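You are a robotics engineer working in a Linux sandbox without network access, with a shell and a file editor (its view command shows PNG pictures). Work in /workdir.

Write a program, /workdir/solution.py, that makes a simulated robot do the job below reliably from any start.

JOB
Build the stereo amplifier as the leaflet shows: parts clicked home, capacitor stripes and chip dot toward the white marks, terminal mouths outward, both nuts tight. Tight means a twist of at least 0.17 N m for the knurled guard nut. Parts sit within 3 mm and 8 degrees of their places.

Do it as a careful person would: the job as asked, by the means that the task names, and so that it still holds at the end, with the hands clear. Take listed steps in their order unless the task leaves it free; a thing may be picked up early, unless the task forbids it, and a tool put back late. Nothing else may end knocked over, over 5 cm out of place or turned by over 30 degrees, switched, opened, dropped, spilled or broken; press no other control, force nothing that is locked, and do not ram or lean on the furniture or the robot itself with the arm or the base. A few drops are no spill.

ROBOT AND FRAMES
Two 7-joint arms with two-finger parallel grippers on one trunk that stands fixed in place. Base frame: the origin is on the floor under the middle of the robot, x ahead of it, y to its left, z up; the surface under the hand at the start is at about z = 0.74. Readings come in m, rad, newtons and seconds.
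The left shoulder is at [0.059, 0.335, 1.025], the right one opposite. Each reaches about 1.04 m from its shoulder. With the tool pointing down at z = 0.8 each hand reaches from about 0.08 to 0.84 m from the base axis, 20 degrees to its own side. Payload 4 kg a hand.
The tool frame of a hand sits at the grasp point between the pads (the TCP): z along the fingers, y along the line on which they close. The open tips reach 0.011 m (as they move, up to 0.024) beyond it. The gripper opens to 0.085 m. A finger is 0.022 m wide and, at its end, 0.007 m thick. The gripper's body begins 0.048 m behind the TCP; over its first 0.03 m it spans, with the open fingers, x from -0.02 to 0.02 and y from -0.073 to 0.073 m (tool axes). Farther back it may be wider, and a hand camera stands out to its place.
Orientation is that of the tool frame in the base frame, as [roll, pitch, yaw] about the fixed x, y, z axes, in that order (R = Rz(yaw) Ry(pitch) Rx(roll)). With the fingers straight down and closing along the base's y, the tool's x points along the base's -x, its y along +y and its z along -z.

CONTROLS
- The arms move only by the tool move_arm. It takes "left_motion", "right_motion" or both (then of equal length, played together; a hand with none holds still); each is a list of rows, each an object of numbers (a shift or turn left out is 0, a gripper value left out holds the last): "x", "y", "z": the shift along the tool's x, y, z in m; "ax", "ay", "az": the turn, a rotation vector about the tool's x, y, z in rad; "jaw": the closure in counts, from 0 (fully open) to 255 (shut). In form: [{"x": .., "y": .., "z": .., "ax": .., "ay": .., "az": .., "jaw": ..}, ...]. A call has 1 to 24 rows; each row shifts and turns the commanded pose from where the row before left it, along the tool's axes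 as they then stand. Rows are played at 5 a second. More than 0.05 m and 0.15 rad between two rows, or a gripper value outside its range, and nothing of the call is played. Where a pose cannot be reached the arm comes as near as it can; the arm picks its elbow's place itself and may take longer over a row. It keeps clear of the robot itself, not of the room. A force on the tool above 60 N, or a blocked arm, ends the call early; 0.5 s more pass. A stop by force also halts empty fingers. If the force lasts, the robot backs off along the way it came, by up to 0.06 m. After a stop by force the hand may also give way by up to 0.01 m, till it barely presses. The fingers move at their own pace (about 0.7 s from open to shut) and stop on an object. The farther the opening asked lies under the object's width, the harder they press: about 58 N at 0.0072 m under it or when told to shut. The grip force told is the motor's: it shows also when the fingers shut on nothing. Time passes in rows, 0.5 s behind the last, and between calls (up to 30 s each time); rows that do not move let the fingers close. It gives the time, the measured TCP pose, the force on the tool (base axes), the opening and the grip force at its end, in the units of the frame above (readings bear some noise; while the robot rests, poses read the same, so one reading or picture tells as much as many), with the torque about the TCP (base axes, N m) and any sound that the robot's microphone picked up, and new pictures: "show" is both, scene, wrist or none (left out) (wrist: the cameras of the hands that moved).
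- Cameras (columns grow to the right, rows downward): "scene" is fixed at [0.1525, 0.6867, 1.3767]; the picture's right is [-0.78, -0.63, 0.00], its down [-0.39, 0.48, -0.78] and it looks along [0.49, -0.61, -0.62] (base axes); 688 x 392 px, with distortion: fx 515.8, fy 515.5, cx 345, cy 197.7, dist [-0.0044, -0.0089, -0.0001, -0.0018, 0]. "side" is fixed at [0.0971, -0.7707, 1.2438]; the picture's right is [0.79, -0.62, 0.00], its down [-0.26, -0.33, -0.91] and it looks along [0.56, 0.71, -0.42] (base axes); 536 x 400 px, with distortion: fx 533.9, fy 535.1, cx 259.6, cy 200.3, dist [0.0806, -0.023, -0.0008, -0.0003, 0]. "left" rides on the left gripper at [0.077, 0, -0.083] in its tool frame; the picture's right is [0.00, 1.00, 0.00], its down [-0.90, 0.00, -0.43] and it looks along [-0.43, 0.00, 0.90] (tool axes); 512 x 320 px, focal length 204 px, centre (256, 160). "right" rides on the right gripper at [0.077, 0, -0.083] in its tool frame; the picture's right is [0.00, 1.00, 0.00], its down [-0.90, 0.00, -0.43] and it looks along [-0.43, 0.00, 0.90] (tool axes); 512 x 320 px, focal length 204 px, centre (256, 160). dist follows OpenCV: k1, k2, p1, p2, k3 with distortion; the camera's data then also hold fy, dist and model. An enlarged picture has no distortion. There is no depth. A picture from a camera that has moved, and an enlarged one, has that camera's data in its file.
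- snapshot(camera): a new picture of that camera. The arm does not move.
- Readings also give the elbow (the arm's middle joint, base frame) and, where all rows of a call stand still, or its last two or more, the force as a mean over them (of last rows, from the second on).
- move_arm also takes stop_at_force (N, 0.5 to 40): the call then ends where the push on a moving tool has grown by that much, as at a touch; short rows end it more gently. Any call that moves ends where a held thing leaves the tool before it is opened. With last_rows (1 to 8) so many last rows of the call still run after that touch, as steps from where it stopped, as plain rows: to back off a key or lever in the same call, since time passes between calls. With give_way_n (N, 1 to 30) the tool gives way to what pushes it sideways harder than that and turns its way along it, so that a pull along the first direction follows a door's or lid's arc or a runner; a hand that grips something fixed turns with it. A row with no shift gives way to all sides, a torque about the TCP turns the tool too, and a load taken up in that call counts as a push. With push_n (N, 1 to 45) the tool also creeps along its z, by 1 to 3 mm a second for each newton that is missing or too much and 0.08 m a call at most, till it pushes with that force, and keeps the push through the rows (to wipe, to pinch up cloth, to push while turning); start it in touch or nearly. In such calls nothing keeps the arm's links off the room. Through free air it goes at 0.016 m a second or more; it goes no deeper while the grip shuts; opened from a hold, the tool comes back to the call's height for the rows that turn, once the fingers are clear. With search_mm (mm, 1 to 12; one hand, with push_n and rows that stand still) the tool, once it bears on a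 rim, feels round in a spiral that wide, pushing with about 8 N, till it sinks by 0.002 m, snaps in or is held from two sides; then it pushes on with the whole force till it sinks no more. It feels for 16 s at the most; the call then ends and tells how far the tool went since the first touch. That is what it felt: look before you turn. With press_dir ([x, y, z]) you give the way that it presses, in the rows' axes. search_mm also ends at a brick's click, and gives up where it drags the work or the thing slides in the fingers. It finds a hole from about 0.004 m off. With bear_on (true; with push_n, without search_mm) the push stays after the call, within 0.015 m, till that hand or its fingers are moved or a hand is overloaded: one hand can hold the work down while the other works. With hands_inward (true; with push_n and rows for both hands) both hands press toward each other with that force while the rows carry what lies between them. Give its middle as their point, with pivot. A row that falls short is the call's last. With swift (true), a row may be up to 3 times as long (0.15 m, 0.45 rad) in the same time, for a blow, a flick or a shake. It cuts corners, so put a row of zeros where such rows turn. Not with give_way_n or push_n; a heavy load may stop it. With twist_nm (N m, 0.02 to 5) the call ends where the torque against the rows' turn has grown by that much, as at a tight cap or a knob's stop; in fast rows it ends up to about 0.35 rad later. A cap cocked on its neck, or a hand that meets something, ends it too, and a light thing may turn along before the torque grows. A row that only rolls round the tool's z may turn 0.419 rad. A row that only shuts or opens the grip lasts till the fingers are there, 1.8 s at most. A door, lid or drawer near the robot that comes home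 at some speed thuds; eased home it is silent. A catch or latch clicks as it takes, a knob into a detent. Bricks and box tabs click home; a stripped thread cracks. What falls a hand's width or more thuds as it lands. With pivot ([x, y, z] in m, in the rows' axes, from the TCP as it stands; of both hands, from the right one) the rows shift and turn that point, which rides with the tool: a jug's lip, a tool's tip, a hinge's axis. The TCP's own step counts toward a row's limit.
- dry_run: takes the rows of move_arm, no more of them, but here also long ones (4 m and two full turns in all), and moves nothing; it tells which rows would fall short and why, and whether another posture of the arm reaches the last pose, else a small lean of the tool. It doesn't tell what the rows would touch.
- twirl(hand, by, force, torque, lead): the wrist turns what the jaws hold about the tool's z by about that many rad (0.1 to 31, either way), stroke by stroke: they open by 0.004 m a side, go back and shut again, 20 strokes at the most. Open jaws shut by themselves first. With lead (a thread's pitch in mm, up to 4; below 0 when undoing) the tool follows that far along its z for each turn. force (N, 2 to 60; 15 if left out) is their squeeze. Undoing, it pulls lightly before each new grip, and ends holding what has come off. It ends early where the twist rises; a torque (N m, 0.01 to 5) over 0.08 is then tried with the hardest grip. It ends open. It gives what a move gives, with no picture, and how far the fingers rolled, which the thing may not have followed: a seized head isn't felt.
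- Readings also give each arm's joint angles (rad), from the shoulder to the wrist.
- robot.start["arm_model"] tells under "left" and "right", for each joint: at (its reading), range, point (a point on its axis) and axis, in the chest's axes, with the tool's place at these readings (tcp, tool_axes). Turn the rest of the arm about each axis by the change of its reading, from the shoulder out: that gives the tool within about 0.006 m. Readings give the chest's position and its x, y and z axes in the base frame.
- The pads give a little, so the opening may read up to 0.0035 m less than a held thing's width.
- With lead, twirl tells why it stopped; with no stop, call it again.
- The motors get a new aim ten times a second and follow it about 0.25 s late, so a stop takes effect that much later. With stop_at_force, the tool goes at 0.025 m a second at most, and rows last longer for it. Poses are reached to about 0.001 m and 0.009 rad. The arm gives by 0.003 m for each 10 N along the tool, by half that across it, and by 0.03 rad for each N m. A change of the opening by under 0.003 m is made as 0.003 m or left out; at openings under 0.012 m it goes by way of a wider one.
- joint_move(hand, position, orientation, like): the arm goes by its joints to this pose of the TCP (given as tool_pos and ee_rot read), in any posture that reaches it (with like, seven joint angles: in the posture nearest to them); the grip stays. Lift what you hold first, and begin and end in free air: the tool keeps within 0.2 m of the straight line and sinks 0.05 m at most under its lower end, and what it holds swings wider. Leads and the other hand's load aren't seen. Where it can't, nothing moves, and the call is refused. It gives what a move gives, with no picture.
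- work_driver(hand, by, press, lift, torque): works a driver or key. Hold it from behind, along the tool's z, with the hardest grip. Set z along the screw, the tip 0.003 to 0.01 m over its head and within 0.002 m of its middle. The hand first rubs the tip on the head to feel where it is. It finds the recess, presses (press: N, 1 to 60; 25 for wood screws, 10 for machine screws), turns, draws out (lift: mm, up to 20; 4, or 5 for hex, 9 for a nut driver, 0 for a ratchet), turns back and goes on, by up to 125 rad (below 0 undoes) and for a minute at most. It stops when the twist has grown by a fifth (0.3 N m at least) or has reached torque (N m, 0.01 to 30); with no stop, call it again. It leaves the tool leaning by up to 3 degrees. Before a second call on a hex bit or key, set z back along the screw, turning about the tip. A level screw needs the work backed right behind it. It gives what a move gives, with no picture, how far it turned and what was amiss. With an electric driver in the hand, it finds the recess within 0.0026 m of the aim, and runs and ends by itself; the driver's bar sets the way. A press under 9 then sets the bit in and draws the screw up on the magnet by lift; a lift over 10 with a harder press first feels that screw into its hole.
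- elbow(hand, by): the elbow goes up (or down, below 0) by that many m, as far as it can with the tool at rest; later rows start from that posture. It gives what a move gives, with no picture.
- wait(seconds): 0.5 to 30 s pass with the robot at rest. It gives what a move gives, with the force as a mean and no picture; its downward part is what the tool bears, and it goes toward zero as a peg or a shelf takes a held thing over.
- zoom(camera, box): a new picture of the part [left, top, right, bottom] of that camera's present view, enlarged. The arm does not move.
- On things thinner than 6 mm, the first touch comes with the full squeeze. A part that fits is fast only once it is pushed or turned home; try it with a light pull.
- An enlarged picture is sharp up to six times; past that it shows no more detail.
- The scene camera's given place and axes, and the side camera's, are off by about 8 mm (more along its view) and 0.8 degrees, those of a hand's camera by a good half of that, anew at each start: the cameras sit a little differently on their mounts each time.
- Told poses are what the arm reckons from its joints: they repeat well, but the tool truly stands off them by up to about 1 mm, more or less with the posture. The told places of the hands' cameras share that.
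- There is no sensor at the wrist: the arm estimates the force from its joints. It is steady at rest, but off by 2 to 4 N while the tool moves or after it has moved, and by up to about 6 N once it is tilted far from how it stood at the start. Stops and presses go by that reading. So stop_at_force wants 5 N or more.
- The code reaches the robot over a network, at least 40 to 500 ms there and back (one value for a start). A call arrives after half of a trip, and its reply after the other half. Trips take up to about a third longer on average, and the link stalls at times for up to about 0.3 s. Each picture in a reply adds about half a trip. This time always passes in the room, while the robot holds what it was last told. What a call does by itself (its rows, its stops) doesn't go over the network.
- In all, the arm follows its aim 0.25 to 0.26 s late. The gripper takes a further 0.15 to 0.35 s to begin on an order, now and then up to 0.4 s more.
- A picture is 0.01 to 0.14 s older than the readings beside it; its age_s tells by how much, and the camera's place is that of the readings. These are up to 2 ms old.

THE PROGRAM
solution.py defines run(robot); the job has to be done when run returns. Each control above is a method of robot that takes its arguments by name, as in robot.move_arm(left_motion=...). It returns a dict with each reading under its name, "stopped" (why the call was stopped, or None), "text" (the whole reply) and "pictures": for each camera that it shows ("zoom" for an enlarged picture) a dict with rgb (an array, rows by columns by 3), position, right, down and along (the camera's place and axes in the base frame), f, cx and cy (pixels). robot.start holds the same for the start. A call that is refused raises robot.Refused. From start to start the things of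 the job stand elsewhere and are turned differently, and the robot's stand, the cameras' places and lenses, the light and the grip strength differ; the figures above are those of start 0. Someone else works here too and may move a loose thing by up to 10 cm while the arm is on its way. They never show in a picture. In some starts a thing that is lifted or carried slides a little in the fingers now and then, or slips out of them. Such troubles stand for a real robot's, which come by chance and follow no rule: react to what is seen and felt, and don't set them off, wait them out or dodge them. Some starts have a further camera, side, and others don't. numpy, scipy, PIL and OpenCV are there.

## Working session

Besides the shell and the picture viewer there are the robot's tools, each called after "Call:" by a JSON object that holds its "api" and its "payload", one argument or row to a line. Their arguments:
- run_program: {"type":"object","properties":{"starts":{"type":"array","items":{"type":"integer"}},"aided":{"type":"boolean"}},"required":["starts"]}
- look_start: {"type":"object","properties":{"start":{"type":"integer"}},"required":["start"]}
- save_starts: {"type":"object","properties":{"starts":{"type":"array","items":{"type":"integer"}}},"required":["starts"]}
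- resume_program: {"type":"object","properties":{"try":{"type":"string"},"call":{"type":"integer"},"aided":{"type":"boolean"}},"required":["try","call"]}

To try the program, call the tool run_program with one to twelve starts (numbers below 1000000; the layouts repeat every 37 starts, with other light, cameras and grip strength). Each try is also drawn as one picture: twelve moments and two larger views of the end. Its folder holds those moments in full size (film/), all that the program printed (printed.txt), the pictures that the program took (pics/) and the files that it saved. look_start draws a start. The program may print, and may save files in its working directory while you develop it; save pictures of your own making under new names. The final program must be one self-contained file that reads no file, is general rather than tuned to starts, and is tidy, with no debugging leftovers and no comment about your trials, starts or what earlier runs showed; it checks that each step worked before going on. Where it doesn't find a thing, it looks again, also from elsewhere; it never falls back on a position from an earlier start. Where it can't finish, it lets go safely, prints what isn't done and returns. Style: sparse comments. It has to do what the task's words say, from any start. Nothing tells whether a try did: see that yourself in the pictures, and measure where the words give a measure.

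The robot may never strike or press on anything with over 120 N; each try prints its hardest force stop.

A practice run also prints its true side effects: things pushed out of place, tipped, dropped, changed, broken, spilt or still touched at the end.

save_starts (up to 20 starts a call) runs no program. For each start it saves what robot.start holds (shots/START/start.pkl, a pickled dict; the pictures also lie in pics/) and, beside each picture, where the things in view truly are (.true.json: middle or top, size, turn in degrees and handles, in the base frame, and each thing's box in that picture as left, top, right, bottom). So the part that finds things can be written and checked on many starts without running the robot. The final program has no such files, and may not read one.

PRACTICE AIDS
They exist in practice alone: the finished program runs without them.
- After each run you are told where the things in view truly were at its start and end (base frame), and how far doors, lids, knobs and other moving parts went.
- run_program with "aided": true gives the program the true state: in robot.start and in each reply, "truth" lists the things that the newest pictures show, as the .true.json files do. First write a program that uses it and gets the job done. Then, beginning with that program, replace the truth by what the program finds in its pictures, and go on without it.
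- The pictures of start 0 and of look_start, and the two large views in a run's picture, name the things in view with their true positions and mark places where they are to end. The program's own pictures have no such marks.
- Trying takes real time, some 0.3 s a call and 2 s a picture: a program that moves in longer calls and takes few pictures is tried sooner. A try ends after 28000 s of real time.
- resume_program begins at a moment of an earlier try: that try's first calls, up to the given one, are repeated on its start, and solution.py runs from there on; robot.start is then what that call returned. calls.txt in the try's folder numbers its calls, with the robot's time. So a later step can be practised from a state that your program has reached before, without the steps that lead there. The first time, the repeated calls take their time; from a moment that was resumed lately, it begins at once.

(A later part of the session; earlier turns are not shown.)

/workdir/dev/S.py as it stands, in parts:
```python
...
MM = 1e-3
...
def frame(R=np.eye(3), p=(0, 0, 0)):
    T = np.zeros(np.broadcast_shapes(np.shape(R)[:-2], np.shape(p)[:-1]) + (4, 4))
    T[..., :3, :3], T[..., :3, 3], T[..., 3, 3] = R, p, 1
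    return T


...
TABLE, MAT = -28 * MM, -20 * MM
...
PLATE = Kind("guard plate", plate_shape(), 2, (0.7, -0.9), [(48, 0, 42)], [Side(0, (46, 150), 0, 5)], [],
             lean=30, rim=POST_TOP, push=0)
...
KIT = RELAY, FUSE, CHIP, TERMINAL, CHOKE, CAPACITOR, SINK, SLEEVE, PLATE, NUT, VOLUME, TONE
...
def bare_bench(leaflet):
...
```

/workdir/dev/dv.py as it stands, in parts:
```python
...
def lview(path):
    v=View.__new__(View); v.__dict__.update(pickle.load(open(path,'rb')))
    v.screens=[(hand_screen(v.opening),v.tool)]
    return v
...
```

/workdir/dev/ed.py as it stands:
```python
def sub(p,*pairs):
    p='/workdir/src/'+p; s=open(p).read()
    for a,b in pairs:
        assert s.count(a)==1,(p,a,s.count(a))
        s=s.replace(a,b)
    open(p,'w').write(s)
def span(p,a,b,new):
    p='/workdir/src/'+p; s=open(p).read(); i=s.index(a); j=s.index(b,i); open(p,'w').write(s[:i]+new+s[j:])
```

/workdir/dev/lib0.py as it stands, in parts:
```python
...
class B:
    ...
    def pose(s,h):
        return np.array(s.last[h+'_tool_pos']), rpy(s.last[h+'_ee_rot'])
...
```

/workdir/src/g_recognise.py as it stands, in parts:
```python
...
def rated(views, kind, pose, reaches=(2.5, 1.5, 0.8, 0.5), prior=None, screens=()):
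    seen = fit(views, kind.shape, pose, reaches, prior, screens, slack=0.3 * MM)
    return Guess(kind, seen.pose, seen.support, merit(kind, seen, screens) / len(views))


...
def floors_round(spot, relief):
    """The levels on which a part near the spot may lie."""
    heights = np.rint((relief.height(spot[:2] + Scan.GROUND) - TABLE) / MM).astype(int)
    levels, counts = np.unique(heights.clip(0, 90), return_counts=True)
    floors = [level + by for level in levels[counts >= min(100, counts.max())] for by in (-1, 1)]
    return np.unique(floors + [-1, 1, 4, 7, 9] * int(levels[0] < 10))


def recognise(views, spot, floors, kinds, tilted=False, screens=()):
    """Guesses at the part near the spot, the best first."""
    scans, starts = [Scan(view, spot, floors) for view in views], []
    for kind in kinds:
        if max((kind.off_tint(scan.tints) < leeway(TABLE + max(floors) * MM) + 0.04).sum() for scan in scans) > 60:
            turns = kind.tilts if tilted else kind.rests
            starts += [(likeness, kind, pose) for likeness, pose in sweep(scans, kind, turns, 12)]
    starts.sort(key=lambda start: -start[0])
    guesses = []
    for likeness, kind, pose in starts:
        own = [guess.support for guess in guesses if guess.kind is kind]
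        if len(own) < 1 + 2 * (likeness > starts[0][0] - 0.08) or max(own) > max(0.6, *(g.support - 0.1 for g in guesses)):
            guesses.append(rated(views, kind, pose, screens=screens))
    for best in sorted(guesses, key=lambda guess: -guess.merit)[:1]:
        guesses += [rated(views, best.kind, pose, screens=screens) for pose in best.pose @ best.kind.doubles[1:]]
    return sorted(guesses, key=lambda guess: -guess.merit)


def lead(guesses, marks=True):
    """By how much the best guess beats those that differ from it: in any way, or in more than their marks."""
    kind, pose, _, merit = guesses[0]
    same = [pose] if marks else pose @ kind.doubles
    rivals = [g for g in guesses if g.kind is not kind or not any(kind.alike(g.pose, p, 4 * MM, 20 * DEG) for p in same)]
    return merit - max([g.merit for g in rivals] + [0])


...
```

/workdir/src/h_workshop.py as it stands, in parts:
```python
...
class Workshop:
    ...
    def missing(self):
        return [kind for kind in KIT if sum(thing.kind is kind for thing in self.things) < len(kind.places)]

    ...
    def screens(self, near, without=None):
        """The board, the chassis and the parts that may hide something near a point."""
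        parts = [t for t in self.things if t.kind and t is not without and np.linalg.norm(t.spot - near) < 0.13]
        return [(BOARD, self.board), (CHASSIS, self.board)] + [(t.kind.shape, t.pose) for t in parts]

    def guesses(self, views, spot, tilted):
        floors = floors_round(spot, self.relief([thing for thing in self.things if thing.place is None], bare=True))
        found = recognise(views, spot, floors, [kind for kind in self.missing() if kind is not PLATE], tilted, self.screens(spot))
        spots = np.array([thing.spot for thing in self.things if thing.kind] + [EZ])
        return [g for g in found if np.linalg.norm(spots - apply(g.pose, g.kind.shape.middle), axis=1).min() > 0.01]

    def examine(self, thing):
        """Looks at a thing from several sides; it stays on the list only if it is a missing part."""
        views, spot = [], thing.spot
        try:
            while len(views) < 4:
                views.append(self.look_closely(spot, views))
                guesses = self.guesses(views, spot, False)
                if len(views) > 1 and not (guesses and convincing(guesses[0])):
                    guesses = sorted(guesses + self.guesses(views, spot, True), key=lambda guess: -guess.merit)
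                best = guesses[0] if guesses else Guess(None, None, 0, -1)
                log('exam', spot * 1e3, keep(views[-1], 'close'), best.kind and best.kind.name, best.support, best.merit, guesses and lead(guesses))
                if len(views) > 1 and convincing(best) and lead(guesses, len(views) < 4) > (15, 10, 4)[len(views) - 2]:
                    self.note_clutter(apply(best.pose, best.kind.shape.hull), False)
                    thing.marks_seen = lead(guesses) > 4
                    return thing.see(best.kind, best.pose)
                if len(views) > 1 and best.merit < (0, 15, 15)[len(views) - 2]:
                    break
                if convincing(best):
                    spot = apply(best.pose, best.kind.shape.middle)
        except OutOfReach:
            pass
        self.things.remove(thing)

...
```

```bash
cd /workdir/dev; cat > e1.py <<'EOF'
from ed import *
sub('g_recognise.py',
('''def recognise(views, spot, floors, kinds, tilted=False, screens=()):
    """Guesses at the part near the spot, the best first."""
''','''def recognise(views, spot, floors, kinds, tilted, screens, earlier):
    """Guesses at the part near the spot, the best first. Earlier guesses are rated anew."""
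'''),
('''    for best in sorted(guesses, key''','''    guesses += [rated(views, guess.kind, guess.pose, screens=screens) for guess in earlier]
    for best in sorted(guesses, key'''))
sub('h_workshop.py',
('''    def guesses(self, views, spot, tilted):
''','''    def guesses(self, views, spot, tilted, earlier=()):
'''),
('''        found = recognise(views, spot, floors, [kind for kind in self.missing() if kind is not PLATE], tilted, self.screens(spot))
''','''        kinds = [kind for kind in self.missing() if kind is not PLATE]
        found = recognise(views, spot, floors, kinds, tilted, self.screens(spot), earlier)
'''),
('''        views, spot = [], thing.spot
''','''        views, guesses, spot = [], [], thing.spot
'''),
('''self.guesses(views, spot, False)
''','''self.guesses(views, spot, False, guesses[:1])
'''))
EOF
python3 e1.py; python3 build.py t_log.py t_exp.py; cat > q.py <<'EOF'
from dv import *
run='/workdir/runs/019_start16/'
vs=[lview(run+n+'.pkl') for n in ['close_007','close_008']]
spot=np.array([-114.9,284.1,-15.9])*MM
rel=bare_bench(frame(p=[0.2, 0.046, TABLE])); G=[]
for n in (1,2):
    G=recognise(vs[:n],spot,floors_round(spot,rel),[k for k in KIT if k is not PLATE],False,[],G[:1])
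    print([(g.kind.name,round(g.support,2),round(g.merit)) for g in G[:4]],lead(G),G[0].pose[:3,0].round(2))
EOF
python3 q.py
```

```text
[('capacitor', 0.82, 126), ('capacitor', 0.79, 109), ('capacitor', 0.85, 92), ('capacitor', 0.8, 83)] 17.379672906385807 [0.79 0.48 0.39]
[('capacitor', 0.83, 123), ('capacitor', 0.82, 75), ('capacitor', 0.74, 75), ('capacitor', 0.78, 51)] 48.22847964707664 [0.78 0.5  0.39]
```

Call:
{"api": "run_program", "payload": {
  "starts": [0,8,33,34,35,36,16,5,13,38,39,40]
}}

```text
start 0: the program ran to its end; ended at 2034 s after 1161 calls; force stops 0; side effects: none; picture: runs/020_start0/film.png
truly, at the start (base frame, m): amplifier chassis middle [0.571, -0.05, 0.787], turned -90.0 degrees; spacer sleeve middle [0.623, -0.454, 0.761], turned -113.0 degrees; spacer sleeve middle [0.536, -0.399, 0.769], turned 8.0 degrees; heat sink middle [0.57, 0.399, 0.751], turned 2.0 degrees; guard plate middle [0.706, -0.05, 0.762], turned -90.0 degrees; amplifier chip middle [0.726, 0.138, 0.754], turned 82.0 degrees; relay middle [0.634, 0.314, 0.756], turned -11.0 degrees; blade fuse middle [0.59, 0.217, 0.751], turned 55.0 degrees; smoothing capacitor middle [0.724, 0.378, 0.751], turned -146.0 degrees; output choke middle [0.427, 0.015, 0.747], turned 133.0 degrees; terminal block middle [0.711, -0.378, 0.755], turned -114.0 degrees; small tone knob middle [0.441, -0.196, 0.748], turned -104.0 degrees; knurled guard nut middle [0.485, -0.338, 0.754], turned 131.0 degrees; smoothing capacitor middle [0.483, 0.374, 0.751], turned 8.0 degrees; output choke middle [0.42, 0.243, 0.747], turned -55.0 degrees; terminal block middle [0.525, -0.316, 0.755], turned 99.0 degrees
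truly, at the end (base frame, m): amplifier chassis middle [0.568, -0.051, 0.787], turned -91.0 degrees; spacer sleeve middle [0.613, -0.195, 0.789], turned -20.0 degrees; spacer sleeve middle [0.617, -0.001, 0.789], turned 99.0 degrees; heat sink middle [0.615, -0.098, 0.794], turned -91.0 degrees; guard plate middle [0.614, -0.097, 0.812], turned -91.0 degrees; amplifier chip middle [0.615, -0.098, 0.777], turned -92.0 degrees; relay middle [0.567, -0.096, 0.778], turned 89.0 degrees; blade fuse middle [0.569, -0.012, 0.778], turned 89.0 degrees; smoothing capacitor middle [0.614, -0.159, 0.787], turned -90.0 degrees; output choke middle [0.568, -0.054, 0.777], turned 88.0 degrees; terminal block middle [0.515, -0.185, 0.779], turned -91.0 degrees; small tone knob middle [0.519, -0.021, 0.783], turned 142.0 degrees; knurled guard nut middle [0.613, -0.195, 0.821], turned 161.0 degrees; smoothing capacitor middle [0.616, -0.037, 0.787], turned -91.0 degrees; output choke middle [0.566, -0.138, 0.777], turned 89.0 degrees; terminal block middle [0.565, -0.186, 0.779], turned -91.0 degrees
doubts []

start 8: the program ran to its end; ended at 2040 s after 1193 calls; force stops 0; side effects: none; picture: runs/020_start8/film.png
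truly, at the start (base frame, m): amplifier chassis middle [0.571, 0.05, 0.787], turned -90.0 degrees; spacer sleeve middle [0.546, -0.356, 0.761], turned -56.0 degrees; spacer sleeve middle [0.39, -0.288, 0.761], turned -36.0 degrees; heat sink middle [0.74, 0.444, 0.751], turned -19.0 degrees; guard plate middle [0.706, 0.05, 0.762], turned -90.0 degrees; amplifier chip middle [0.583, 0.392, 0.754], turned 24.0 degrees; relay middle [0.576, 0.295, 0.756], turned -30.0 degrees; blade fuse middle [0.66, 0.382, 0.751], turned -131.0 degrees; smoothing capacitor middle [0.66, 0.3, 0.759], turned 144.0 degrees; output choke middle [0.508, 0.464, 0.747], turned -160.0 degrees; terminal block middle [0.7, -0.097, 0.755], turned 43.0 degrees; small tone knob middle [0.484, -0.234, 0.756], turned 144.0 degrees; knurled guard nut middle [0.536, -0.177, 0.754], turned 13.0 degrees; smoothing capacitor middle [0.654, 0.458, 0.751], turned 110.0 degrees; output choke middle [0.419, 0.276, 0.747], turned 83.0 degrees; terminal block middle [0.753, -0.094, 0.751], turned 0.0 degrees
truly, at the end (base frame, m): amplifier chassis middle [0.57, 0.049, 0.787], turned -90.0 degrees; spacer sleeve middle [0.619, 0.099, 0.789], turned 61.0 degrees; spacer sleeve middle [0.617, -0.095, 0.789], turned -6.0 degrees; heat sink middle [0.618, 0.002, 0.794], turned -90.0 degrees; guard plate middle [0.618, 0.002, 0.812], turned -90.0 degrees; amplifier chip middle [0.618, 0.002, 0.777], turned -90.0 degrees; relay middle [0.57, 0.004, 0.778], turned 90.0 degrees; blade fuse middle [0.57, 0.088, 0.778], turned 89.0 degrees; smoothing capacitor middle [0.618, 0.063, 0.787], turned -90.0 degrees; output choke middle [0.57, -0.038, 0.777], turned 0.0 degrees; terminal block middle [0.569, -0.086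, 0.779], turned -91.0 degrees; small tone knob middle [0.52, 0.078, 0.783], turned -156.0 degrees; knurled guard nut middle [0.617, -0.095, 0.821], turned 60.0 degrees; smoothing capacitor middle [0.618, -0.059, 0.787], turned -90.0 degrees; output choke middle [0.57, 0.046, 0.777], turned 0.0 degrees; terminal block middle [0.519, -0.086, 0.779], turned -91.0 degrees
doubts []

start 33: the program ran to its end; ended at 2228 s after 1172 calls; force stops 0; side effects: none; picture: runs/020_start33/film.png
truly, at the start (base frame, m): amplifier chassis middle [0.571, -0.05, 0.787], turned -90.0 degrees; spacer sleeve middle [0.785, -0.293, 0.761], turned -152.0 degrees; spacer sleeve middle [0.481, -0.254, 0.769], turned -28.0 degrees; heat sink middle [0.551, 0.342, 0.756], turned 43.0 degrees; guard plate middle [0.706, -0.05, 0.762], turned -90.0 degrees; amplifier chip middle [0.451, 0.363, 0.746], turned -159.0 degrees; relay middle [0.645, 0.312, 0.756], turned 84.0 degrees; blade fuse middle [0.417, 0.141, 0.743], turned -109.0 degrees; smoothing capacitor middle [0.572, 0.165, 0.759], turned -57.0 degrees; output choke middle [0.505, 0.203, 0.755], turned -76.0 degrees; terminal block middle [0.685, -0.222, 0.755], turned -29.0 degrees; small tone knob middle [0.372, -0.198, 0.748], turned 173.0 degrees; knurled guard nut middle [0.835, -0.366, 0.746], turned 49.0 degrees; smoothing capacitor middle [0.741, 0.199, 0.759], turned -45.0 degrees; output choke middle [0.488, 0.15, 0.755], turned -79.0 degrees; terminal block middle [0.4, -0.4, 0.747], turned -27.0 degrees
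truly, at the end (base frame, m): amplifier chassis middle [0.57, -0.05, 0.787], turned -91.0 degrees; spacer sleeve middle [0.616, -0.194, 0.789], turned 95.0 degrees; spacer sleeve middle [0.619, 0.0, 0.789], turned 33.0 degrees; heat sink middle [0.618, -0.097, 0.794], turned -91.0 degrees; guard plate middle [0.617, -0.097, 0.812], turned -91.0 degrees; amplifier chip middle [0.617, -0.097, 0.776], turned -91.0 degrees; relay middle [0.569, -0.095, 0.778], turned -91.0 degrees; blade fuse middle [0.57, -0.011, 0.778], turned 89.0 degrees; smoothing capacitor middle [0.618, -0.036, 0.787], turned -91.0 degrees; output choke middle [0.569, -0.137, 0.777], turned 89.0 degrees; terminal block middle [0.568, -0.185, 0.779], turned -91.0 degrees; small tone knob middle [0.52, -0.021, 0.783], turned -138.0 degrees; knurled guard nut middle [0.616, -0.194, 0.821], turned 146.0 degrees; smoothing capacitor middle [0.617, -0.158, 0.787], turned -90.0 degrees; output choke middle [0.57, -0.053, 0.777], turned -1.0 degrees; terminal block middle [0.518, -0.185, 0.779], turned -90.0 degrees
doubts []

start 34: the program ran to its end; ended at 2262 s after 1255 calls; force stops 0; side effects: none; picture: runs/020_start34/film.png
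truly, at the start (base frame, m): amplifier chassis middle [0.571, -0.05, 0.787], turned -90.0 degrees; spacer sleeve middle [0.69, -0.41, 0.769], turned -106.0 degrees; spacer sleeve middle [0.455, -0.269, 0.746], turned -90.0 degrees; heat sink middle [0.496, 0.389, 0.751], turned -135.0 degrees; guard plate middle [0.706, -0.05, 0.762], turned -90.0 degrees; amplifier chip middle [0.566, 0.221, 0.754], turned 104.0 degrees; relay middle [0.418, 0.176, 0.748], turned -179.0 degrees; blade fuse middle [0.516, 0.24, 0.751], turned 86.0 degrees; smoothing capacitor middle [0.65, 0.388, 0.751], turned -79.0 degrees; output choke middle [0.822, 0.268, 0.747], turned 149.0 degrees; terminal block middle [0.421, -0.433, 0.747], turned -114.0 degrees; small tone knob middle [0.332, -0.193, 0.748], turned 123.0 degrees; knurled guard nut middle [0.735, -0.349, 0.754], turned -52.0 degrees; smoothing capacitor middle [0.808, 0.203, 0.751], turned 140.0 degrees; output choke middle [0.744, 0.208, 0.755], turned 10.0 degrees; terminal block middle [0.844, -0.37, 0.747], turned -114.0 degrees
truly, at the end (base frame, m): amplifier chassis middle [0.572, -0.05, 0.787], turned -90.0 degrees; spacer sleeve middle [0.62, -0.193, 0.789], turned -22.0 degrees; spacer sleeve middle [0.62, 0.001, 0.789], turned -19.0 degrees; heat sink middle [0.62, -0.096, 0.794], turned 90.0 degrees; guard plate middle [0.62, -0.097, 0.812], turned -90.0 degrees; amplifier chip middle [0.62, -0.096, 0.777], turned -90.0 degrees; relay middle [0.572, -0.095, 0.778], turned -90.0 degrees; blade fuse middle [0.572, -0.011, 0.778], turned 90.0 degrees; smoothing capacitor middle [0.62, -0.157, 0.787], turned -90.0 degrees; output choke middle [0.572, -0.137, 0.777], turned 90.0 degrees; terminal block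 middle [0.522, -0.185, 0.779], turned -90.0 degrees; small tone knob middle [0.522, -0.071, 0.783], turned 161.0 degrees; knurled guard nut middle [0.62, -0.193, 0.821], turned 40.0 degrees; smoothing capacitor middle [0.62, -0.035, 0.787], turned -89.0 degrees; output choke middle [0.572, -0.053, 0.777], turned -90.0 degrees; terminal block middle [0.572, -0.185, 0.779], turned -90.0 degrees
doubts []

start 35: the program ran to its end; ended at 1638 s after 958 calls; force stops 0; side effects: none; picture: runs/020_start35/film.png
truly, at the start (base frame, m): amplifier chassis middle [0.571, 0.05, 0.787], turned -90.0 degrees; spacer sleeve middle [0.636, -0.222, 0.769], turned -169.0 degrees; spacer sleeve middle [0.439, -0.067, 0.761], turned -148.0 degrees; heat sink middle [0.494, 0.478, 0.751], turned 97.0 degrees; guard plate middle [0.706, 0.05, 0.762], turned -90.0 degrees; amplifier chip middle [0.56, 0.334, 0.754], turned 177.0 degrees; relay middle [0.561, 0.375, 0.756], turned -152.0 degrees; blade fuse middle [0.459, 0.007, 0.743], turned 37.0 degrees; smoothing capacitor middle [0.758, 0.363, 0.755], turned 34.0 degrees; output choke middle [0.492, 0.248, 0.755], turned 85.0 degrees; terminal block middle [0.669, -0.276, 0.755], turned -65.0 degrees; small tone knob middle [0.491, -0.359, 0.748], turned 72.0 degrees; knurled guard nut middle [0.729, -0.225, 0.754], turned -101.0 degrees; smoothing capacitor middle [0.459, 0.206, 0.755], turned 151.0 degrees; output choke middle [0.638, 0.3, 0.755], turned 20.0 degrees; terminal block middle [0.572, -0.296, 0.755], turned 120.0 degrees
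truly, at the end (base frame, m): amplifier chassis middle [0.571, 0.05, 0.787], turned -90.0 degrees; spacer sleeve middle [0.618, -0.093, 0.789], turned -128.0 degrees; spacer sleeve middle [0.619, 0.102, 0.789], turned 25.0 degrees; heat sink middle [0.619, 0.004, 0.794], turned -90.0 degrees; guard plate middle [0.618, 0.004, 0.812], turned -90.0 degrees; amplifier chip middle [0.619, 0.004, 0.777], turned -90.0 degrees; relay middle [0.571, 0.005, 0.778], turned -90.0 degrees; blade fuse middle [0.571, 0.089, 0.778], turned 90.0 degrees; smoothing capacitor middle [0.619, -0.057, 0.787], turned -90.0 degrees; output choke middle [0.571, 0.047, 0.777], turned -90.0 degrees; terminal block middle [0.571, -0.085, 0.779], turned -91.0 degrees; small tone knob middle [0.521, 0.029, 0.783], turned -140.0 degrees; knurled guard nut middle [0.619, -0.093, 0.821], turned 41.0 degrees; smoothing capacitor middle [0.619, 0.065, 0.787], turned -90.0 degrees; output choke middle [0.571, -0.037, 0.777], turned 90.0 degrees; terminal block middle [0.521, -0.085, 0.779], turned -90.0 degrees
doubts []

start 36: the program ran to its end; ended at 1911 s after 1207 calls; force stops 0; side effects: none; picture: runs/020_start36/film.png
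truly, at the start (base frame, m): amplifier chassis middle [0.621, -0.1, 0.787], turned -90.0 degrees; spacer sleeve middle [0.519, -0.521, 0.761], turned 98.0 degrees; spacer sleeve middle [0.68, -0.332, 0.769], turned 53.0 degrees; heat sink middle [0.85, 0.242, 0.751], turned -60.0 degrees; guard plate middle [0.756, -0.1, 0.762], turned -90.0 degrees; amplifier chip middle [0.807, 0.164, 0.75], turned 135.0 degrees; relay middle [0.669, 0.119, 0.756], turned -117.0 degrees; blade fuse middle [0.488, 0.078, 0.743], turned -159.0 degrees; smoothing capacitor middle [0.739, 0.314, 0.751], turned -91.0 degrees; output choke middle [0.528, 0.117, 0.755], turned -115.0 degrees; terminal block middle [0.79, -0.42, 0.755], turned -22.0 degrees; small tone knob middle [0.433, -0.244, 0.748], turned 89.0 degrees; knurled guard nut middle [0.671, -0.286, 0.754], turned -25.0 degrees; smoothing capacitor middle [0.719, 0.179, 0.759], turned -162.0 degrees; output choke middle [0.733, 0.094, 0.755], turned -67.0 degrees; terminal block middle [0.569, -0.396, 0.755], turned 138.0 degrees
truly, at the end (base frame, m): amplifier chassis middle [0.622, -0.1, 0.787], turned -90.0 degrees; spacer sleeve middle [0.671, -0.243, 0.789], turned 106.0 degrees; spacer sleeve middle [0.67, -0.049, 0.789], turned 157.0 degrees; heat sink middle [0.67, -0.146, 0.794], turned -90.0 degrees; guard plate middle [0.671, -0.146, 0.812], turned -90.0 degrees; amplifier chip middle [0.67, -0.146, 0.777], turned -90.0 degrees; relay middle [0.622, -0.145, 0.778], turned -90.0 degrees; blade fuse middle [0.622, -0.061, 0.778], turned 90.0 degrees; smoothing capacitor middle [0.67, -0.207, 0.787], turned -90.0 degrees; output choke middle [0.621, -0.103, 0.777], turned 0.0 degrees; terminal block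 middle [0.572, -0.235, 0.779], turned -90.0 degrees; small tone knob middle [0.572, -0.121, 0.783], turned 28.0 degrees; knurled guard nut middle [0.67, -0.049, 0.821], turned -63.0 degrees; smoothing capacitor middle [0.67, -0.085, 0.787], turned -90.0 degrees; output choke middle [0.622, -0.187, 0.777], turned -180.0 degrees; terminal block middle [0.622, -0.235, 0.779], turned -90.0 degrees
doubts []

start 16: the program ran to its end; ended at 2078 s after 1223 calls; force stops 0; side effects: none; picture: runs/020_start16/film.png
truly, at the start (base frame, m): amplifier chassis middle [0.571, 0.05, 0.787], turned -90.0 degrees; spacer sleeve middle [0.878, -0.316, 0.761], turned 89.0 degrees; spacer sleeve middle [0.613, -0.253, 0.769], turned 63.0 degrees; heat sink middle [0.677, 0.267, 0.759], turned -61.0 degrees; guard plate middle [0.706, 0.05, 0.762], turned -90.0 degrees; amplifier chip middle [0.46, -0.012, 0.746], turned -67.0 degrees; relay middle [0.431, 0.396, 0.748], turned 27.0 degrees; blade fuse middle [0.315, 0.215, 0.743], turned -66.0 degrees; smoothing capacitor middle [0.583, 0.327, 0.759], turned -26.0 degrees; output choke middle [0.435, 0.462, 0.747], turned 84.0 degrees; terminal block middle [0.728, -0.271, 0.755], turned 22.0 degrees; small tone knob middle [0.543, -0.412, 0.748], turned -53.0 degrees; knurled guard nut middle [0.407, -0.137, 0.746], turned -149.0 degrees; smoothing capacitor middle [0.457, 0.288, 0.753], turned -168.0 degrees; output choke middle [0.62, 0.245, 0.755], turned -79.0 degrees; terminal block middle [0.506, -0.149, 0.755], turned -61.0 degrees
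truly, at the end (base frame, m): amplifier chassis middle [0.571, 0.05, 0.787], turned -90.0 degrees; spacer sleeve middle [0.618, -0.093, 0.789], turned -168.0 degrees; spacer sleeve middle [0.619, 0.101, 0.789], turned -56.0 degrees; heat sink middle [0.619, 0.003, 0.794], turned 90.0 degrees; guard plate middle [0.619, 0.005, 0.812], turned -90.0 degrees; amplifier chip middle [0.619, 0.004, 0.777], turned -90.0 degrees; relay middle [0.571, 0.005, 0.778], turned 90.0 degrees; blade fuse middle [0.571, 0.089, 0.778], turned 91.0 degrees; smoothing capacitor middle [0.619, -0.057, 0.787], turned -90.0 degrees; output choke middle [0.571, -0.037, 0.777], turned 0.0 degrees; terminal block middle [0.521, -0.085, 0.779], turned -89.0 degrees; small tone knob middle [0.521, 0.029, 0.783], turned -74.0 degrees; knurled guard nut middle [0.619, -0.093, 0.821], turned -122.0 degrees; smoothing capacitor middle [0.619, 0.065, 0.787], turned -90.0 degrees; output choke middle [0.571, 0.047, 0.777], turned 90.0 degrees; terminal block middle [0.571, -0.085, 0.779], turned -90.0 degrees
doubts []

start 5: the program ran to its end; ended at 2387 s after 1290 calls; force stops 1, the hardest at 60 N; side effects: none; picture: runs/020_start5/film.png
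truly, at the start (base frame, m): amplifier chassis middle [0.571, 0.15, 0.787], turned -90.0 degrees; spacer sleeve middle [0.356, -0.075, 0.761], turned 143.0 degrees; spacer sleeve middle [0.602, -0.242, 0.761], turned 104.0 degrees; heat sink middle [0.43, 0.58, 0.751], turned 50.0 degrees; guard plate middle [0.706, 0.15, 0.762], turned -90.0 degrees; amplifier chip middle [0.456, 0.108, 0.748], turned 121.0 degrees; relay middle [0.722, 0.511, 0.756], turned -81.0 degrees; blade fuse middle [0.638, 0.461, 0.751], turned -36.0 degrees; smoothing capacitor middle [0.654, 0.37, 0.759], turned -149.0 degrees; output choke middle [0.642, 0.555, 0.747], turned 116.0 degrees; terminal block middle [0.432, 0.01, 0.747], turned -58.0 degrees; small tone knob middle [0.722, -0.132, 0.756], turned -99.0 degrees; knurled guard nut middle [0.639, -0.341, 0.746], turned 14.0 degrees; smoothing capacitor middle [0.593, 0.534, 0.755], turned 124.0 degrees; output choke middle [0.506, 0.392, 0.755], turned -163.0 degrees; terminal block middle [0.605, -0.297, 0.747], turned 59.0 degrees
truly, at the end (base frame, m): amplifier chassis middle [0.571, 0.15, 0.787], turned -90.0 degrees; spacer sleeve middle [0.619, 0.201, 0.789], turned 65.0 degrees; spacer sleeve middle [0.667, 0.0, 0.763], turned -145.0 degrees; heat sink middle [0.619, 0.104, 0.794], turned 90.0 degrees; guard plate middle [0.619, 0.103, 0.811], turned -90.0 degrees; amplifier chip middle [0.619, 0.104, 0.777], turned -90.0 degrees; relay middle [0.571, 0.105, 0.778], turned -90.0 degrees; blade fuse middle [0.571, 0.189, 0.779], turned 89.0 degrees; smoothing capacitor middle [0.619, 0.165, 0.787], turned -90.0 degrees; output choke middle [0.571, 0.063, 0.777], turned -90.0 degrees; terminal block middle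 [0.571, 0.015, 0.779], turned -90.0 degrees; small tone knob middle [0.521, 0.129, 0.783], turned 11.0 degrees; knurled guard nut middle [0.619, 0.007, 0.818], turned 176.0 degrees; smoothing capacitor middle [0.619, 0.043, 0.787], turned -89.0 degrees; output choke middle [0.571, 0.147, 0.777], turned 90.0 degrees; terminal block middle [0.521, 0.015, 0.779], turned -90.0 degrees
doubts []

start 13: the program ran to its end; ended at 1692 s after 1005 calls; force stops 0; side effects: none; picture: runs/020_start13/film.png
truly, at the start (base frame, m): amplifier chassis middle [0.571, 0.0, 0.787], turned -90.0 degrees; spacer sleeve middle [0.527, -0.363, 0.769], turned -131.0 degrees; spacer sleeve middle [0.739, -0.323, 0.769], turned -153.0 degrees; heat sink middle [0.76, 0.344, 0.755], turned 87.0 degrees; guard plate middle [0.706, 0.0, 0.762], turned -90.0 degrees; amplifier chip middle [0.611, 0.212, 0.754], turned -99.0 degrees; relay middle [0.441, 0.442, 0.748], turned 149.0 degrees; blade fuse middle [0.386, 0.413, 0.743], turned 164.0 degrees; smoothing capacitor middle [0.529, 0.264, 0.759], turned 90.0 degrees; output choke middle [0.593, 0.431, 0.747], turned -48.0 degrees; terminal block middle [0.49, -0.294, 0.755], turned -176.0 degrees; small tone knob middle [0.564, -0.416, 0.748], turned -124.0 degrees; knurled guard nut middle [0.79, -0.291, 0.746], turned -148.0 degrees; smoothing capacitor middle [0.57, 0.337, 0.759], turned 36.0 degrees; output choke middle [0.731, 0.236, 0.755], turned 72.0 degrees; terminal block middle [0.732, -0.142, 0.755], turned 109.0 degrees
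truly, at the end (base frame, m): amplifier chassis middle [0.571, 0.0, 0.787], turned -90.0 degrees; spacer sleeve middle [0.619, -0.143, 0.789], turned -97.0 degrees; spacer sleeve middle [0.619, 0.051, 0.789], turned -83.0 degrees; heat sink middle [0.619, -0.045, 0.794], turned 90.0 degrees; guard plate middle [0.619, -0.047, 0.812], turned -90.0 degrees; amplifier chip middle [0.619, -0.046, 0.777], turned -90.0 degrees; relay middle [0.571, -0.045, 0.778], turned -90.0 degrees; blade fuse middle [0.571, 0.039, 0.778], turned 90.0 degrees; smoothing capacitor middle [0.619, 0.015, 0.787], turned -89.0 degrees; output choke middle [0.571, -0.087, 0.777], turned 90.0 degrees; terminal block middle [0.521, -0.135, 0.779], turned -90.0 degrees; small tone knob middle [0.521, 0.029, 0.783], turned -40.0 degrees; knurled guard nut middle [0.619, -0.143, 0.821], turned 109.0 degrees; smoothing capacitor middle [0.619, -0.107, 0.787], turned -91.0 degrees; output choke middle [0.571, -0.003, 0.777], turned 0.0 degrees; terminal block middle [0.571, -0.135, 0.779], turned -91.0 degrees
doubts []

start 38: the program ran to its end; ended at 2003 s after 1168 calls; force stops 0; side effects: none; picture: runs/020_start38/film.png
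truly, at the start (base frame, m): amplifier chassis middle [0.571, 0.1, 0.787], turned -90.0 degrees; spacer sleeve middle [0.555, -0.109, 0.769], turned 169.0 degrees; spacer sleeve middle [0.65, -0.179, 0.769], turned 150.0 degrees; heat sink middle [0.831, 0.466, 0.751], turned 180.0 degrees; guard plate middle [0.706, 0.1, 0.762], turned -90.0 degrees; amplifier chip middle [0.758, 0.37, 0.746], turned 120.0 degrees; relay middle [0.827, 0.339, 0.748], turned 30.0 degrees; blade fuse middle [0.469, 0.357, 0.747], turned -53.0 degrees; smoothing capacitor middle [0.656, 0.533, 0.751], turned 12.0 degrees; output choke middle [0.505, 0.514, 0.747], turned -143.0 degrees; terminal block middle [0.739, -0.24, 0.755], turned -36.0 degrees; small tone knob middle [0.481, -0.339, 0.748], turned -1.0 degrees; knurled guard nut middle [0.733, -0.343, 0.746], turned 104.0 degrees; smoothing capacitor middle [0.517, 0.385, 0.759], turned -153.0 degrees; output choke middle [0.721, 0.312, 0.755], turned -150.0 degrees; terminal block middle [0.381, -0.05, 0.747], turned 131.0 degrees
truly, at the end (base frame, m): amplifier chassis middle [0.571, 0.1, 0.787], turned -90.0 degrees; spacer sleeve middle [0.618, 0.151, 0.789], turned -68.0 degrees; spacer sleeve middle [0.619, -0.043, 0.789], turned -166.0 degrees; heat sink middle [0.619, 0.055, 0.794], turned 90.0 degrees; guard plate middle [0.619, 0.055, 0.812], turned -90.0 degrees; amplifier chip middle [0.619, 0.054, 0.777], turned -90.0 degrees; relay middle [0.571, 0.055, 0.778], turned 90.0 degrees; blade fuse middle [0.571, 0.139, 0.778], turned 90.0 degrees; smoothing capacitor middle [0.619, -0.007, 0.787], turned -90.0 degrees; output choke middle [0.571, 0.013, 0.777], turned 0.0 degrees; terminal block middle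 [0.521, -0.035, 0.779], turned -90.0 degrees; small tone knob middle [0.521, 0.079, 0.783], turned 102.0 degrees; knurled guard nut middle [0.619, -0.043, 0.821], turned 54.0 degrees; smoothing capacitor middle [0.619, 0.115, 0.787], turned -90.0 degrees; output choke middle [0.571, 0.097, 0.777], turned 0.0 degrees; terminal block middle [0.571, -0.035, 0.779], turned -90.0 degrees
doubts []

start 39: the program ran to its end; ended at 2490 s after 1501 calls; force stops 0; side effects: none; picture: runs/020_start39/film.png
truly, at the start (base frame, m): amplifier chassis middle [0.571, -0.05, 0.787], turned -90.0 degrees; spacer sleeve middle [0.417, -0.457, 0.761], turned -38.0 degrees; spacer sleeve middle [0.575, -0.264, 0.769], turned 65.0 degrees; heat sink middle [0.507, 0.308, 0.759], turned 134.0 degrees; guard plate middle [0.706, -0.05, 0.762], turned -90.0 degrees; amplifier chip middle [0.441, -0.161, 0.746], turned -42.0 degrees; relay middle [0.615, 0.382, 0.748], turned 108.0 degrees; blade fuse middle [0.471, 0.164, 0.746], turned -94.0 degrees; smoothing capacitor middle [0.536, 0.384, 0.751], turned -5.0 degrees; output choke middle [0.725, 0.173, 0.755], turned -161.0 degrees; terminal block middle [0.772, -0.341, 0.747], turned -8.0 degrees; small tone knob middle [0.711, -0.22, 0.756], turned -77.0 degrees; knurled guard nut middle [0.628, -0.388, 0.754], turned -105.0 degrees; smoothing capacitor middle [0.835, 0.272, 0.751], turned -141.0 degrees; output choke middle [0.586, 0.344, 0.748], turned -96.0 degrees; terminal block middle [0.607, -0.474, 0.747], turned -13.0 degrees
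truly, at the end (base frame, m): amplifier chassis middle [0.571, -0.05, 0.787], turned -90.0 degrees; spacer sleeve middle [0.417, -0.457, 0.761], turned -38.0 degrees; spacer sleeve middle [0.575, -0.264, 0.769], turned 65.0 degrees; heat sink middle [0.507, 0.308, 0.759], turned 134.0 degrees; guard plate middle [0.706, -0.05, 0.762], turned -90.0 degrees; amplifier chip middle [0.441, -0.161, 0.746], turned -42.0 degrees; relay middle [0.615, 0.382, 0.748], turned 108.0 degrees; blade fuse middle [0.471, 0.164, 0.746], turned -94.0 degrees; smoothing capacitor middle [0.536, 0.384, 0.751], turned -5.0 degrees; output choke middle [0.725, 0.173, 0.755], turned -161.0 degrees; terminal block middle [0.772, -0.341, 0.747], turned -8.0 degrees; small tone knob middle [0.711, -0.22, 0.756], turned -77.0 degrees; knurled guard nut middle [0.628, -0.388, 0.754], turned -105.0 degrees; smoothing capacitor middle [0.835, 0.272, 0.751], turned -141.0 degrees; output choke middle [0.586, 0.344, 0.748], turned -96.0 degrees; terminal block middle [0.607, -0.474, 0.747], turned -13.0 degrees
line 2296, in build_in
    last = self.next_move(kind, place)
  File "solution.py", line 2254, in next_move
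    raise Stuck(f"no {kind.name} is to be found")
<run_path>.Stuck: no relay is to be found

doubts []

start 40: the program ran to its end; ended at 1966 s after 1124 calls; force stops 0; side effects: none; picture: runs/020_start40/film.png
truly, at the start (base frame, m): amplifier chassis middle [0.571, 0.15, 0.787], turned -90.0 degrees; spacer sleeve middle [0.531, -0.275, 0.761], turned -121.0 degrees; spacer sleeve middle [0.681, -0.013, 0.769], turned 143.0 degrees; heat sink middle [0.623, 0.575, 0.751], turned 3.0 degrees; guard plate middle [0.706, 0.15, 0.762], turned -90.0 degrees; amplifier chip middle [0.556, 0.504, 0.754], turned -163.0 degrees; relay middle [0.566, 0.409, 0.756], turned 170.0 degrees; blade fuse middle [0.397, 0.364, 0.743], turned -15.0 degrees; smoothing capacitor middle [0.469, 0.351, 0.757], turned 147.0 degrees; output choke middle [0.67, 0.343, 0.755], turned -70.0 degrees; terminal block middle [0.711, -0.142, 0.755], turned 150.0 degrees; small tone knob middle [0.414, -0.203, 0.748], turned 4.0 degrees; knurled guard nut middle [0.665, -0.138, 0.754], turned -72.0 degrees; smoothing capacitor middle [0.72, 0.483, 0.759], turned 151.0 degrees; output choke middle [0.688, 0.585, 0.747], turned 153.0 degrees; terminal block middle [0.806, -0.097, 0.747], turned 44.0 degrees
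truly, at the end (base frame, m): amplifier chassis middle [0.571, 0.15, 0.787], turned -90.0 degrees; spacer sleeve middle [0.62, 0.007, 0.789], turned 42.0 degrees; spacer sleeve middle [0.62, 0.201, 0.789], turned 110.0 degrees; heat sink middle [0.619, 0.105, 0.794], turned 90.0 degrees; guard plate middle [0.619, 0.104, 0.812], turned -90.0 degrees; amplifier chip middle [0.62, 0.105, 0.777], turned -90.0 degrees; relay middle [0.572, 0.105, 0.778], turned -90.0 degrees; blade fuse middle [0.571, 0.189, 0.778], turned 91.0 degrees; smoothing capacitor middle [0.619, 0.166, 0.787], turned -89.0 degrees; output choke middle [0.571, 0.147, 0.777], turned -180.0 degrees; terminal block middle [0.572, 0.015, 0.779], turned -91.0 degrees; small tone knob middle [0.521, 0.179, 0.783], turned -171.0 degrees; knurled guard nut middle [0.62, 0.008, 0.821], turned -85.0 degrees; smoothing capacitor middle [0.62, 0.044, 0.787], turned -90.0 degrees; output choke middle [0.572, 0.063, 0.777], turned 90.0 degrees; terminal block middle [0.522, 0.015, 0.779], turned -90.0 degrees
doubts []
```

```bash
cd /workdir; grep -v feel runs/020_start5/log.txt | sed -n '/CKPT p10/,/CKPT p14/p' | cut -c1-190
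```

```text
[1800] CKPT p10 time 1401.70 cpu 98.12 MB 238
[1801] == PLAN sleeve left 0 0 2.25 True [-215.  -179.8   -6.2] [48. 97.  0.]
[1811] sight sight_019 0.94 89.84 [0.3 0.6 0.1] [-0.  -0.   0.2]
[1811]   doubles [90.]
[1816] down 26.59 [ 0.  -0.5  0.3] [ 0.5 -0.1  1.6]
[1822] grip 12.10 13.00 [ 0.4 -0.2  1.3] [ 0.2  0.1 -0.7] 44.20
[1826] hand hand_033 0.89 0.89 0 [0.1 0.  0.3] -0.24 12.10
[1847] hand hand_034 0.67 0.67 0 [-0.   0.1  0. ] 0.09 12.10
[1847]   doubles [11.4]
[1847] board 0.82 878 [0.4 0.1 0.5] [ 0.2 -0.1  0.1] 0.00
[1871] touch [0.1 0.3 0.5] rim 59.00 [ 1.4 -0.6  1.7]
[1871] pushed False [0.1 0.3 0.5]
[1876] board 0.82 420 [ 0.2 -0.6  0.5] [ 0.1 -0.2  0.2] 0.00
[1877] seated seated_005 0.91 65.54 [-0.2  1.   2. ] [-0.2  0.   0. ] True
[1877] CKPT p11 time 1453.10 cpu 100.34 MB 238
[1878] == PLAN sleeve right 0 0 2.27 True [  31.  -346.3   -5.9] [ 48. -97.   0.]
[1887] sight sight_020 0.20 -4.38 [-4.9 -0.5 -0. ] [-0.   0.1  0.5]
[1887] TROUBLE Gone the sleeve isn't where it was [  31.9 -347.3   74.6]
[1889] search ['sleeve'] [ 0.  -0.3 -0. ]
[1892] sv [ 0.  -0.3 -0. ] 0.85 sv_024
[1895] sv [-0.1 -0.3 -0. ] 0.08 sv_025
[1899] exam [  36.5 -321.5  -16. ] close_045 sleeve 0.96 71.95 64.95
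[1904] exam [  34.8 -320.7  -12.7] close_046 sleeve 0.89 69.94 65.58
[1905] == PLAN sleeve right 50 -40 4.38 True [  35.  -320.2  -13.3] [ 48. -97.   0.]
[1910] sight sight_021 0.84 64.28 [-0.2  1.1  0.2] [-0.1  0.   0. ]
[1910]   doubles [65.8]
[1919] down 1.29 [ 0.1 -0.3  0.1] [-1.2 -2.2  7.7]
[1922] ground 1.39 [-1.2 -2.3  8. ]
[1930] grip 12.10 13.00 [-0.7  0.3  1.5] [-0.5 -0.7  0. ] 40.00
[1934] hand hand_035 0.83 0.83 0 [-1.4  0.2 -0.4] 0.15 12.10
[1947] hand hand_036 0.61 0.61 0 [-0.3 -0.1 -0.2] 0.21 12.10
[1947]   doubles [36.5]
[1948] board 0.71 390 [ 1.5 -1.2  0.5] [0.1 0.2 0.1] 5.00
[1961] touch [-0.9 -0.2 58.5] rim 59.00 [-3.1 -2.   2.4]
[1970]   push 10 {'search_mm': 3} [ 36.3 -99.7  90. ] F [-1.9 -0.3  7. ] the right tool went since the first touch: [-0.0012, -0.0008, -0.0123] | stops so far: 2, the hardest at 60 N | stopp
[1975]   push 2 {} [ 36.3 -99.   91.8] F [-1.5 -0.8  3.2] stops so far: 2, the hardest at 60 N
[1983] searched False [-2.2 -0.7 46. ]
[1983] pushed False [-2.2 -0.7 46. ]
[1991] hand hand_037 0.56 0.56 8 [-0.8  0.   0.1] 18.87 12.10
[1991]   doubles [31.8]
[1992] board 0.71 399 [ 1.8 -1.3  0.4] [0.1 0.1 0.1] 5.00
[2012] touch [ 2.3 -0.1 53.1] rim 59.00 [ 1.5 -0.9  2.1]
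[2025]   push 10 {'search_mm': 3} [  38.1 -102.6   78.7] F [ 2.4 -1.3  7.7] the right tool went since the first touch: [0.0049, -0.0025, -0.0129] | stops so far: 2, the hardest at 60 N | sto
[2030]   push 2 {} [  38.4 -102.5   80.7] F [-3.  -1.4  3.5] stops so far: 2, the hardest at 60 N
[2040] searched True [10.  -2.5 35.2]
[2040] pushed False [10.  -2.5 35.2]
[2046] board 0.75 219 [ 1.4 -1.2  1.2] [-0.   0.1 -0. ] 2.50
[2046] seated seated_006 0.23 -40.87 [-0.2 -0.4  3.3] [-12.6   1.7   0. ] False
[2046] UNWIND right [ 1.5  1.1  1.1  1.9 -0.1 -0.2  2.2] -0.85
[2054] unwound [-0.5  0.2 -0.7  1.7  0.1  1.3  1.4] 0.18 0.33
[2059] board 0.73 617 [ 1.7 -0.7  1.8] [-0.1 -0.2 -0.1] 0.00
[2060] seated seated_007 0.45 -4.62 [-5.3 -4.1  3.6] [ 8.6 21.   0. ] False
[2060] CKPT p12 time 1568.00 cpu 107.66 MB 238
[2067] REFIND refind_001 [150.  216.1] 0.77 [ 1.5 -0.2  0.   0.   0.   0.1] [ 0.7  0.1 -0.1  0.1 -0.4 -0. ]
[2067] == PLAN guard plate left 0 0 1.79 True [135.1  46.   -5. ] [48.  0. 42.]
[2077] sight sight_022 0.94 156.41 [ 0.1 -0.4  0.2] [ 0.3 -0.   0. ]
[2077]   doubles [156.3]
[2081] down 10.33 [ 0.3 -0.4 -0.1] [ 0.3 -0.1  2.2]
[2088] grip 46.00 46.00 [ 0.7 -0.3  1. ] [-0.3 -0.1 -0.4] 47.60
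[2094] hand hand_038 0.89 0.89 0 [0.6 0.1 0.1] 0.11 46.00
[2102] hand hand_039 0.92 0.92 0 [-0.1 -0.1 -0.1] 0.00 46.00
[2102]   doubles [99.5]
[2102] board 0.79 853 [-0.4 -0.7 -0.7] [ 0.3  0.  -0.1] 0.00
[2115] touch [ 0.9 -0.2 -1.7] rim 17.00 [0.2 0.7 4.7]
[2115] pushed False [ 0.9 -0.2 -1.7]
[2121] board 0.79 1012 [ 0.6 -0.1  0.5] [0.1 0.  0.2] 0.00
[2122] seated seated_008 0.95 161.43 [-0.4 -0.3 -1.7] [ 2.5 -0.1 -0.1] True
[2122] CKPT p13 time 1614.60 cpu 109.16 MB 238
[2123] == PLAN nut right 10 10 3.09 False [ 111.1 -168.8  -12.8] [-170. -170.  -28.]
[2133] sight sight_023 0.67 21.34 [ 1.1  0.2 -0.1] [ 0.  -0.   5.9]
[2133]   doubles [23.2]
[2140] down 1.64 [ 0.1 -0.2 -0.4] [-2.4 -2.4  7.2]
[2143] ground 1.25 [-2.2 -2.5  7.3]
[2150] grip 20.50 21.60 [-0.4 -0.5  1.5] [-0.1  0.  -0.2] 57.70
[2154] hand hand_040 0.66 0.68 1 [-1.8  0.1  1. ] 0.40 20.50
[2166] hand hand_041 0.70 0.70 0 [ 0. -0.  0.] 0.04 20.50
[2173] put [ 0.4 -0.8  1.1] [-0.7  0.   3.7]
[2175] == PLAN nut left 0 0 3.03 True [-169.7 -170.8  -20.7] [48.  97.  46.8]
[2187] sight sight_024 0.81 36.60 [0.4 2.1 0. ] [-0.   0.   0.7]
[2187]   doubles [34.4]
[2190] down 3.28 [-0.4  0.6  0.7] [-0.1  0.7  0.8]
[2195] grip 21.60 21.60 [ 0.8 -0.3  0.2] [-0.1  0.4 -0.5] 47.20
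[2200] hand hand_042 0.73 0.73 0 [-0.2  0.  -0.3] 0.10 21.60
[2215] hand hand_043 0.63 0.63 0 [-0.1 -0.1 -0. ] 0.16 21.10
[2215]   doubles [9.7]
[2215] board 0.81 490 [0.3 0.4 0.8] [-0.1  0.   0.3] 0.00
[2230] touch [ 0.5 -0.1  4.8] rim 12.20 [ 0.1 -1.   1.7]
[2230] pushed False [ 0.5 -0.1  4.8]
[2237]   push 6 {} [48.5 97.6 79.4] F [ 1.3 -1.3  4.9] stops so far: 2, the hardest at 60 N
[2388] twirl [48.8 96.3 76.6] [ 0.1 -0.5  0.9] 31.20 stops so far: 2, the hardest at 60 N | fingers rolled: 17.628 | strokes: 6
[2551] twirl [48.5 96.5 75.5] [-0.1 -1.1  0.8] 31.20 stops so far: 2, the hardest at 60 N | fingers rolled: 15.708 | strokes: 6
[2637] twirl [48.3 96.5 75.4] [0.2 0.2 1.4] 31.20 stops so far: 2, the hardest at 60 N | fingers rolled: 4.503 | strokes: 4 | stopped: the twist at the wrist rose to the torque asked for
[2640] CKPT p14 time 1882.70 cpu 113.31 MB 238
```

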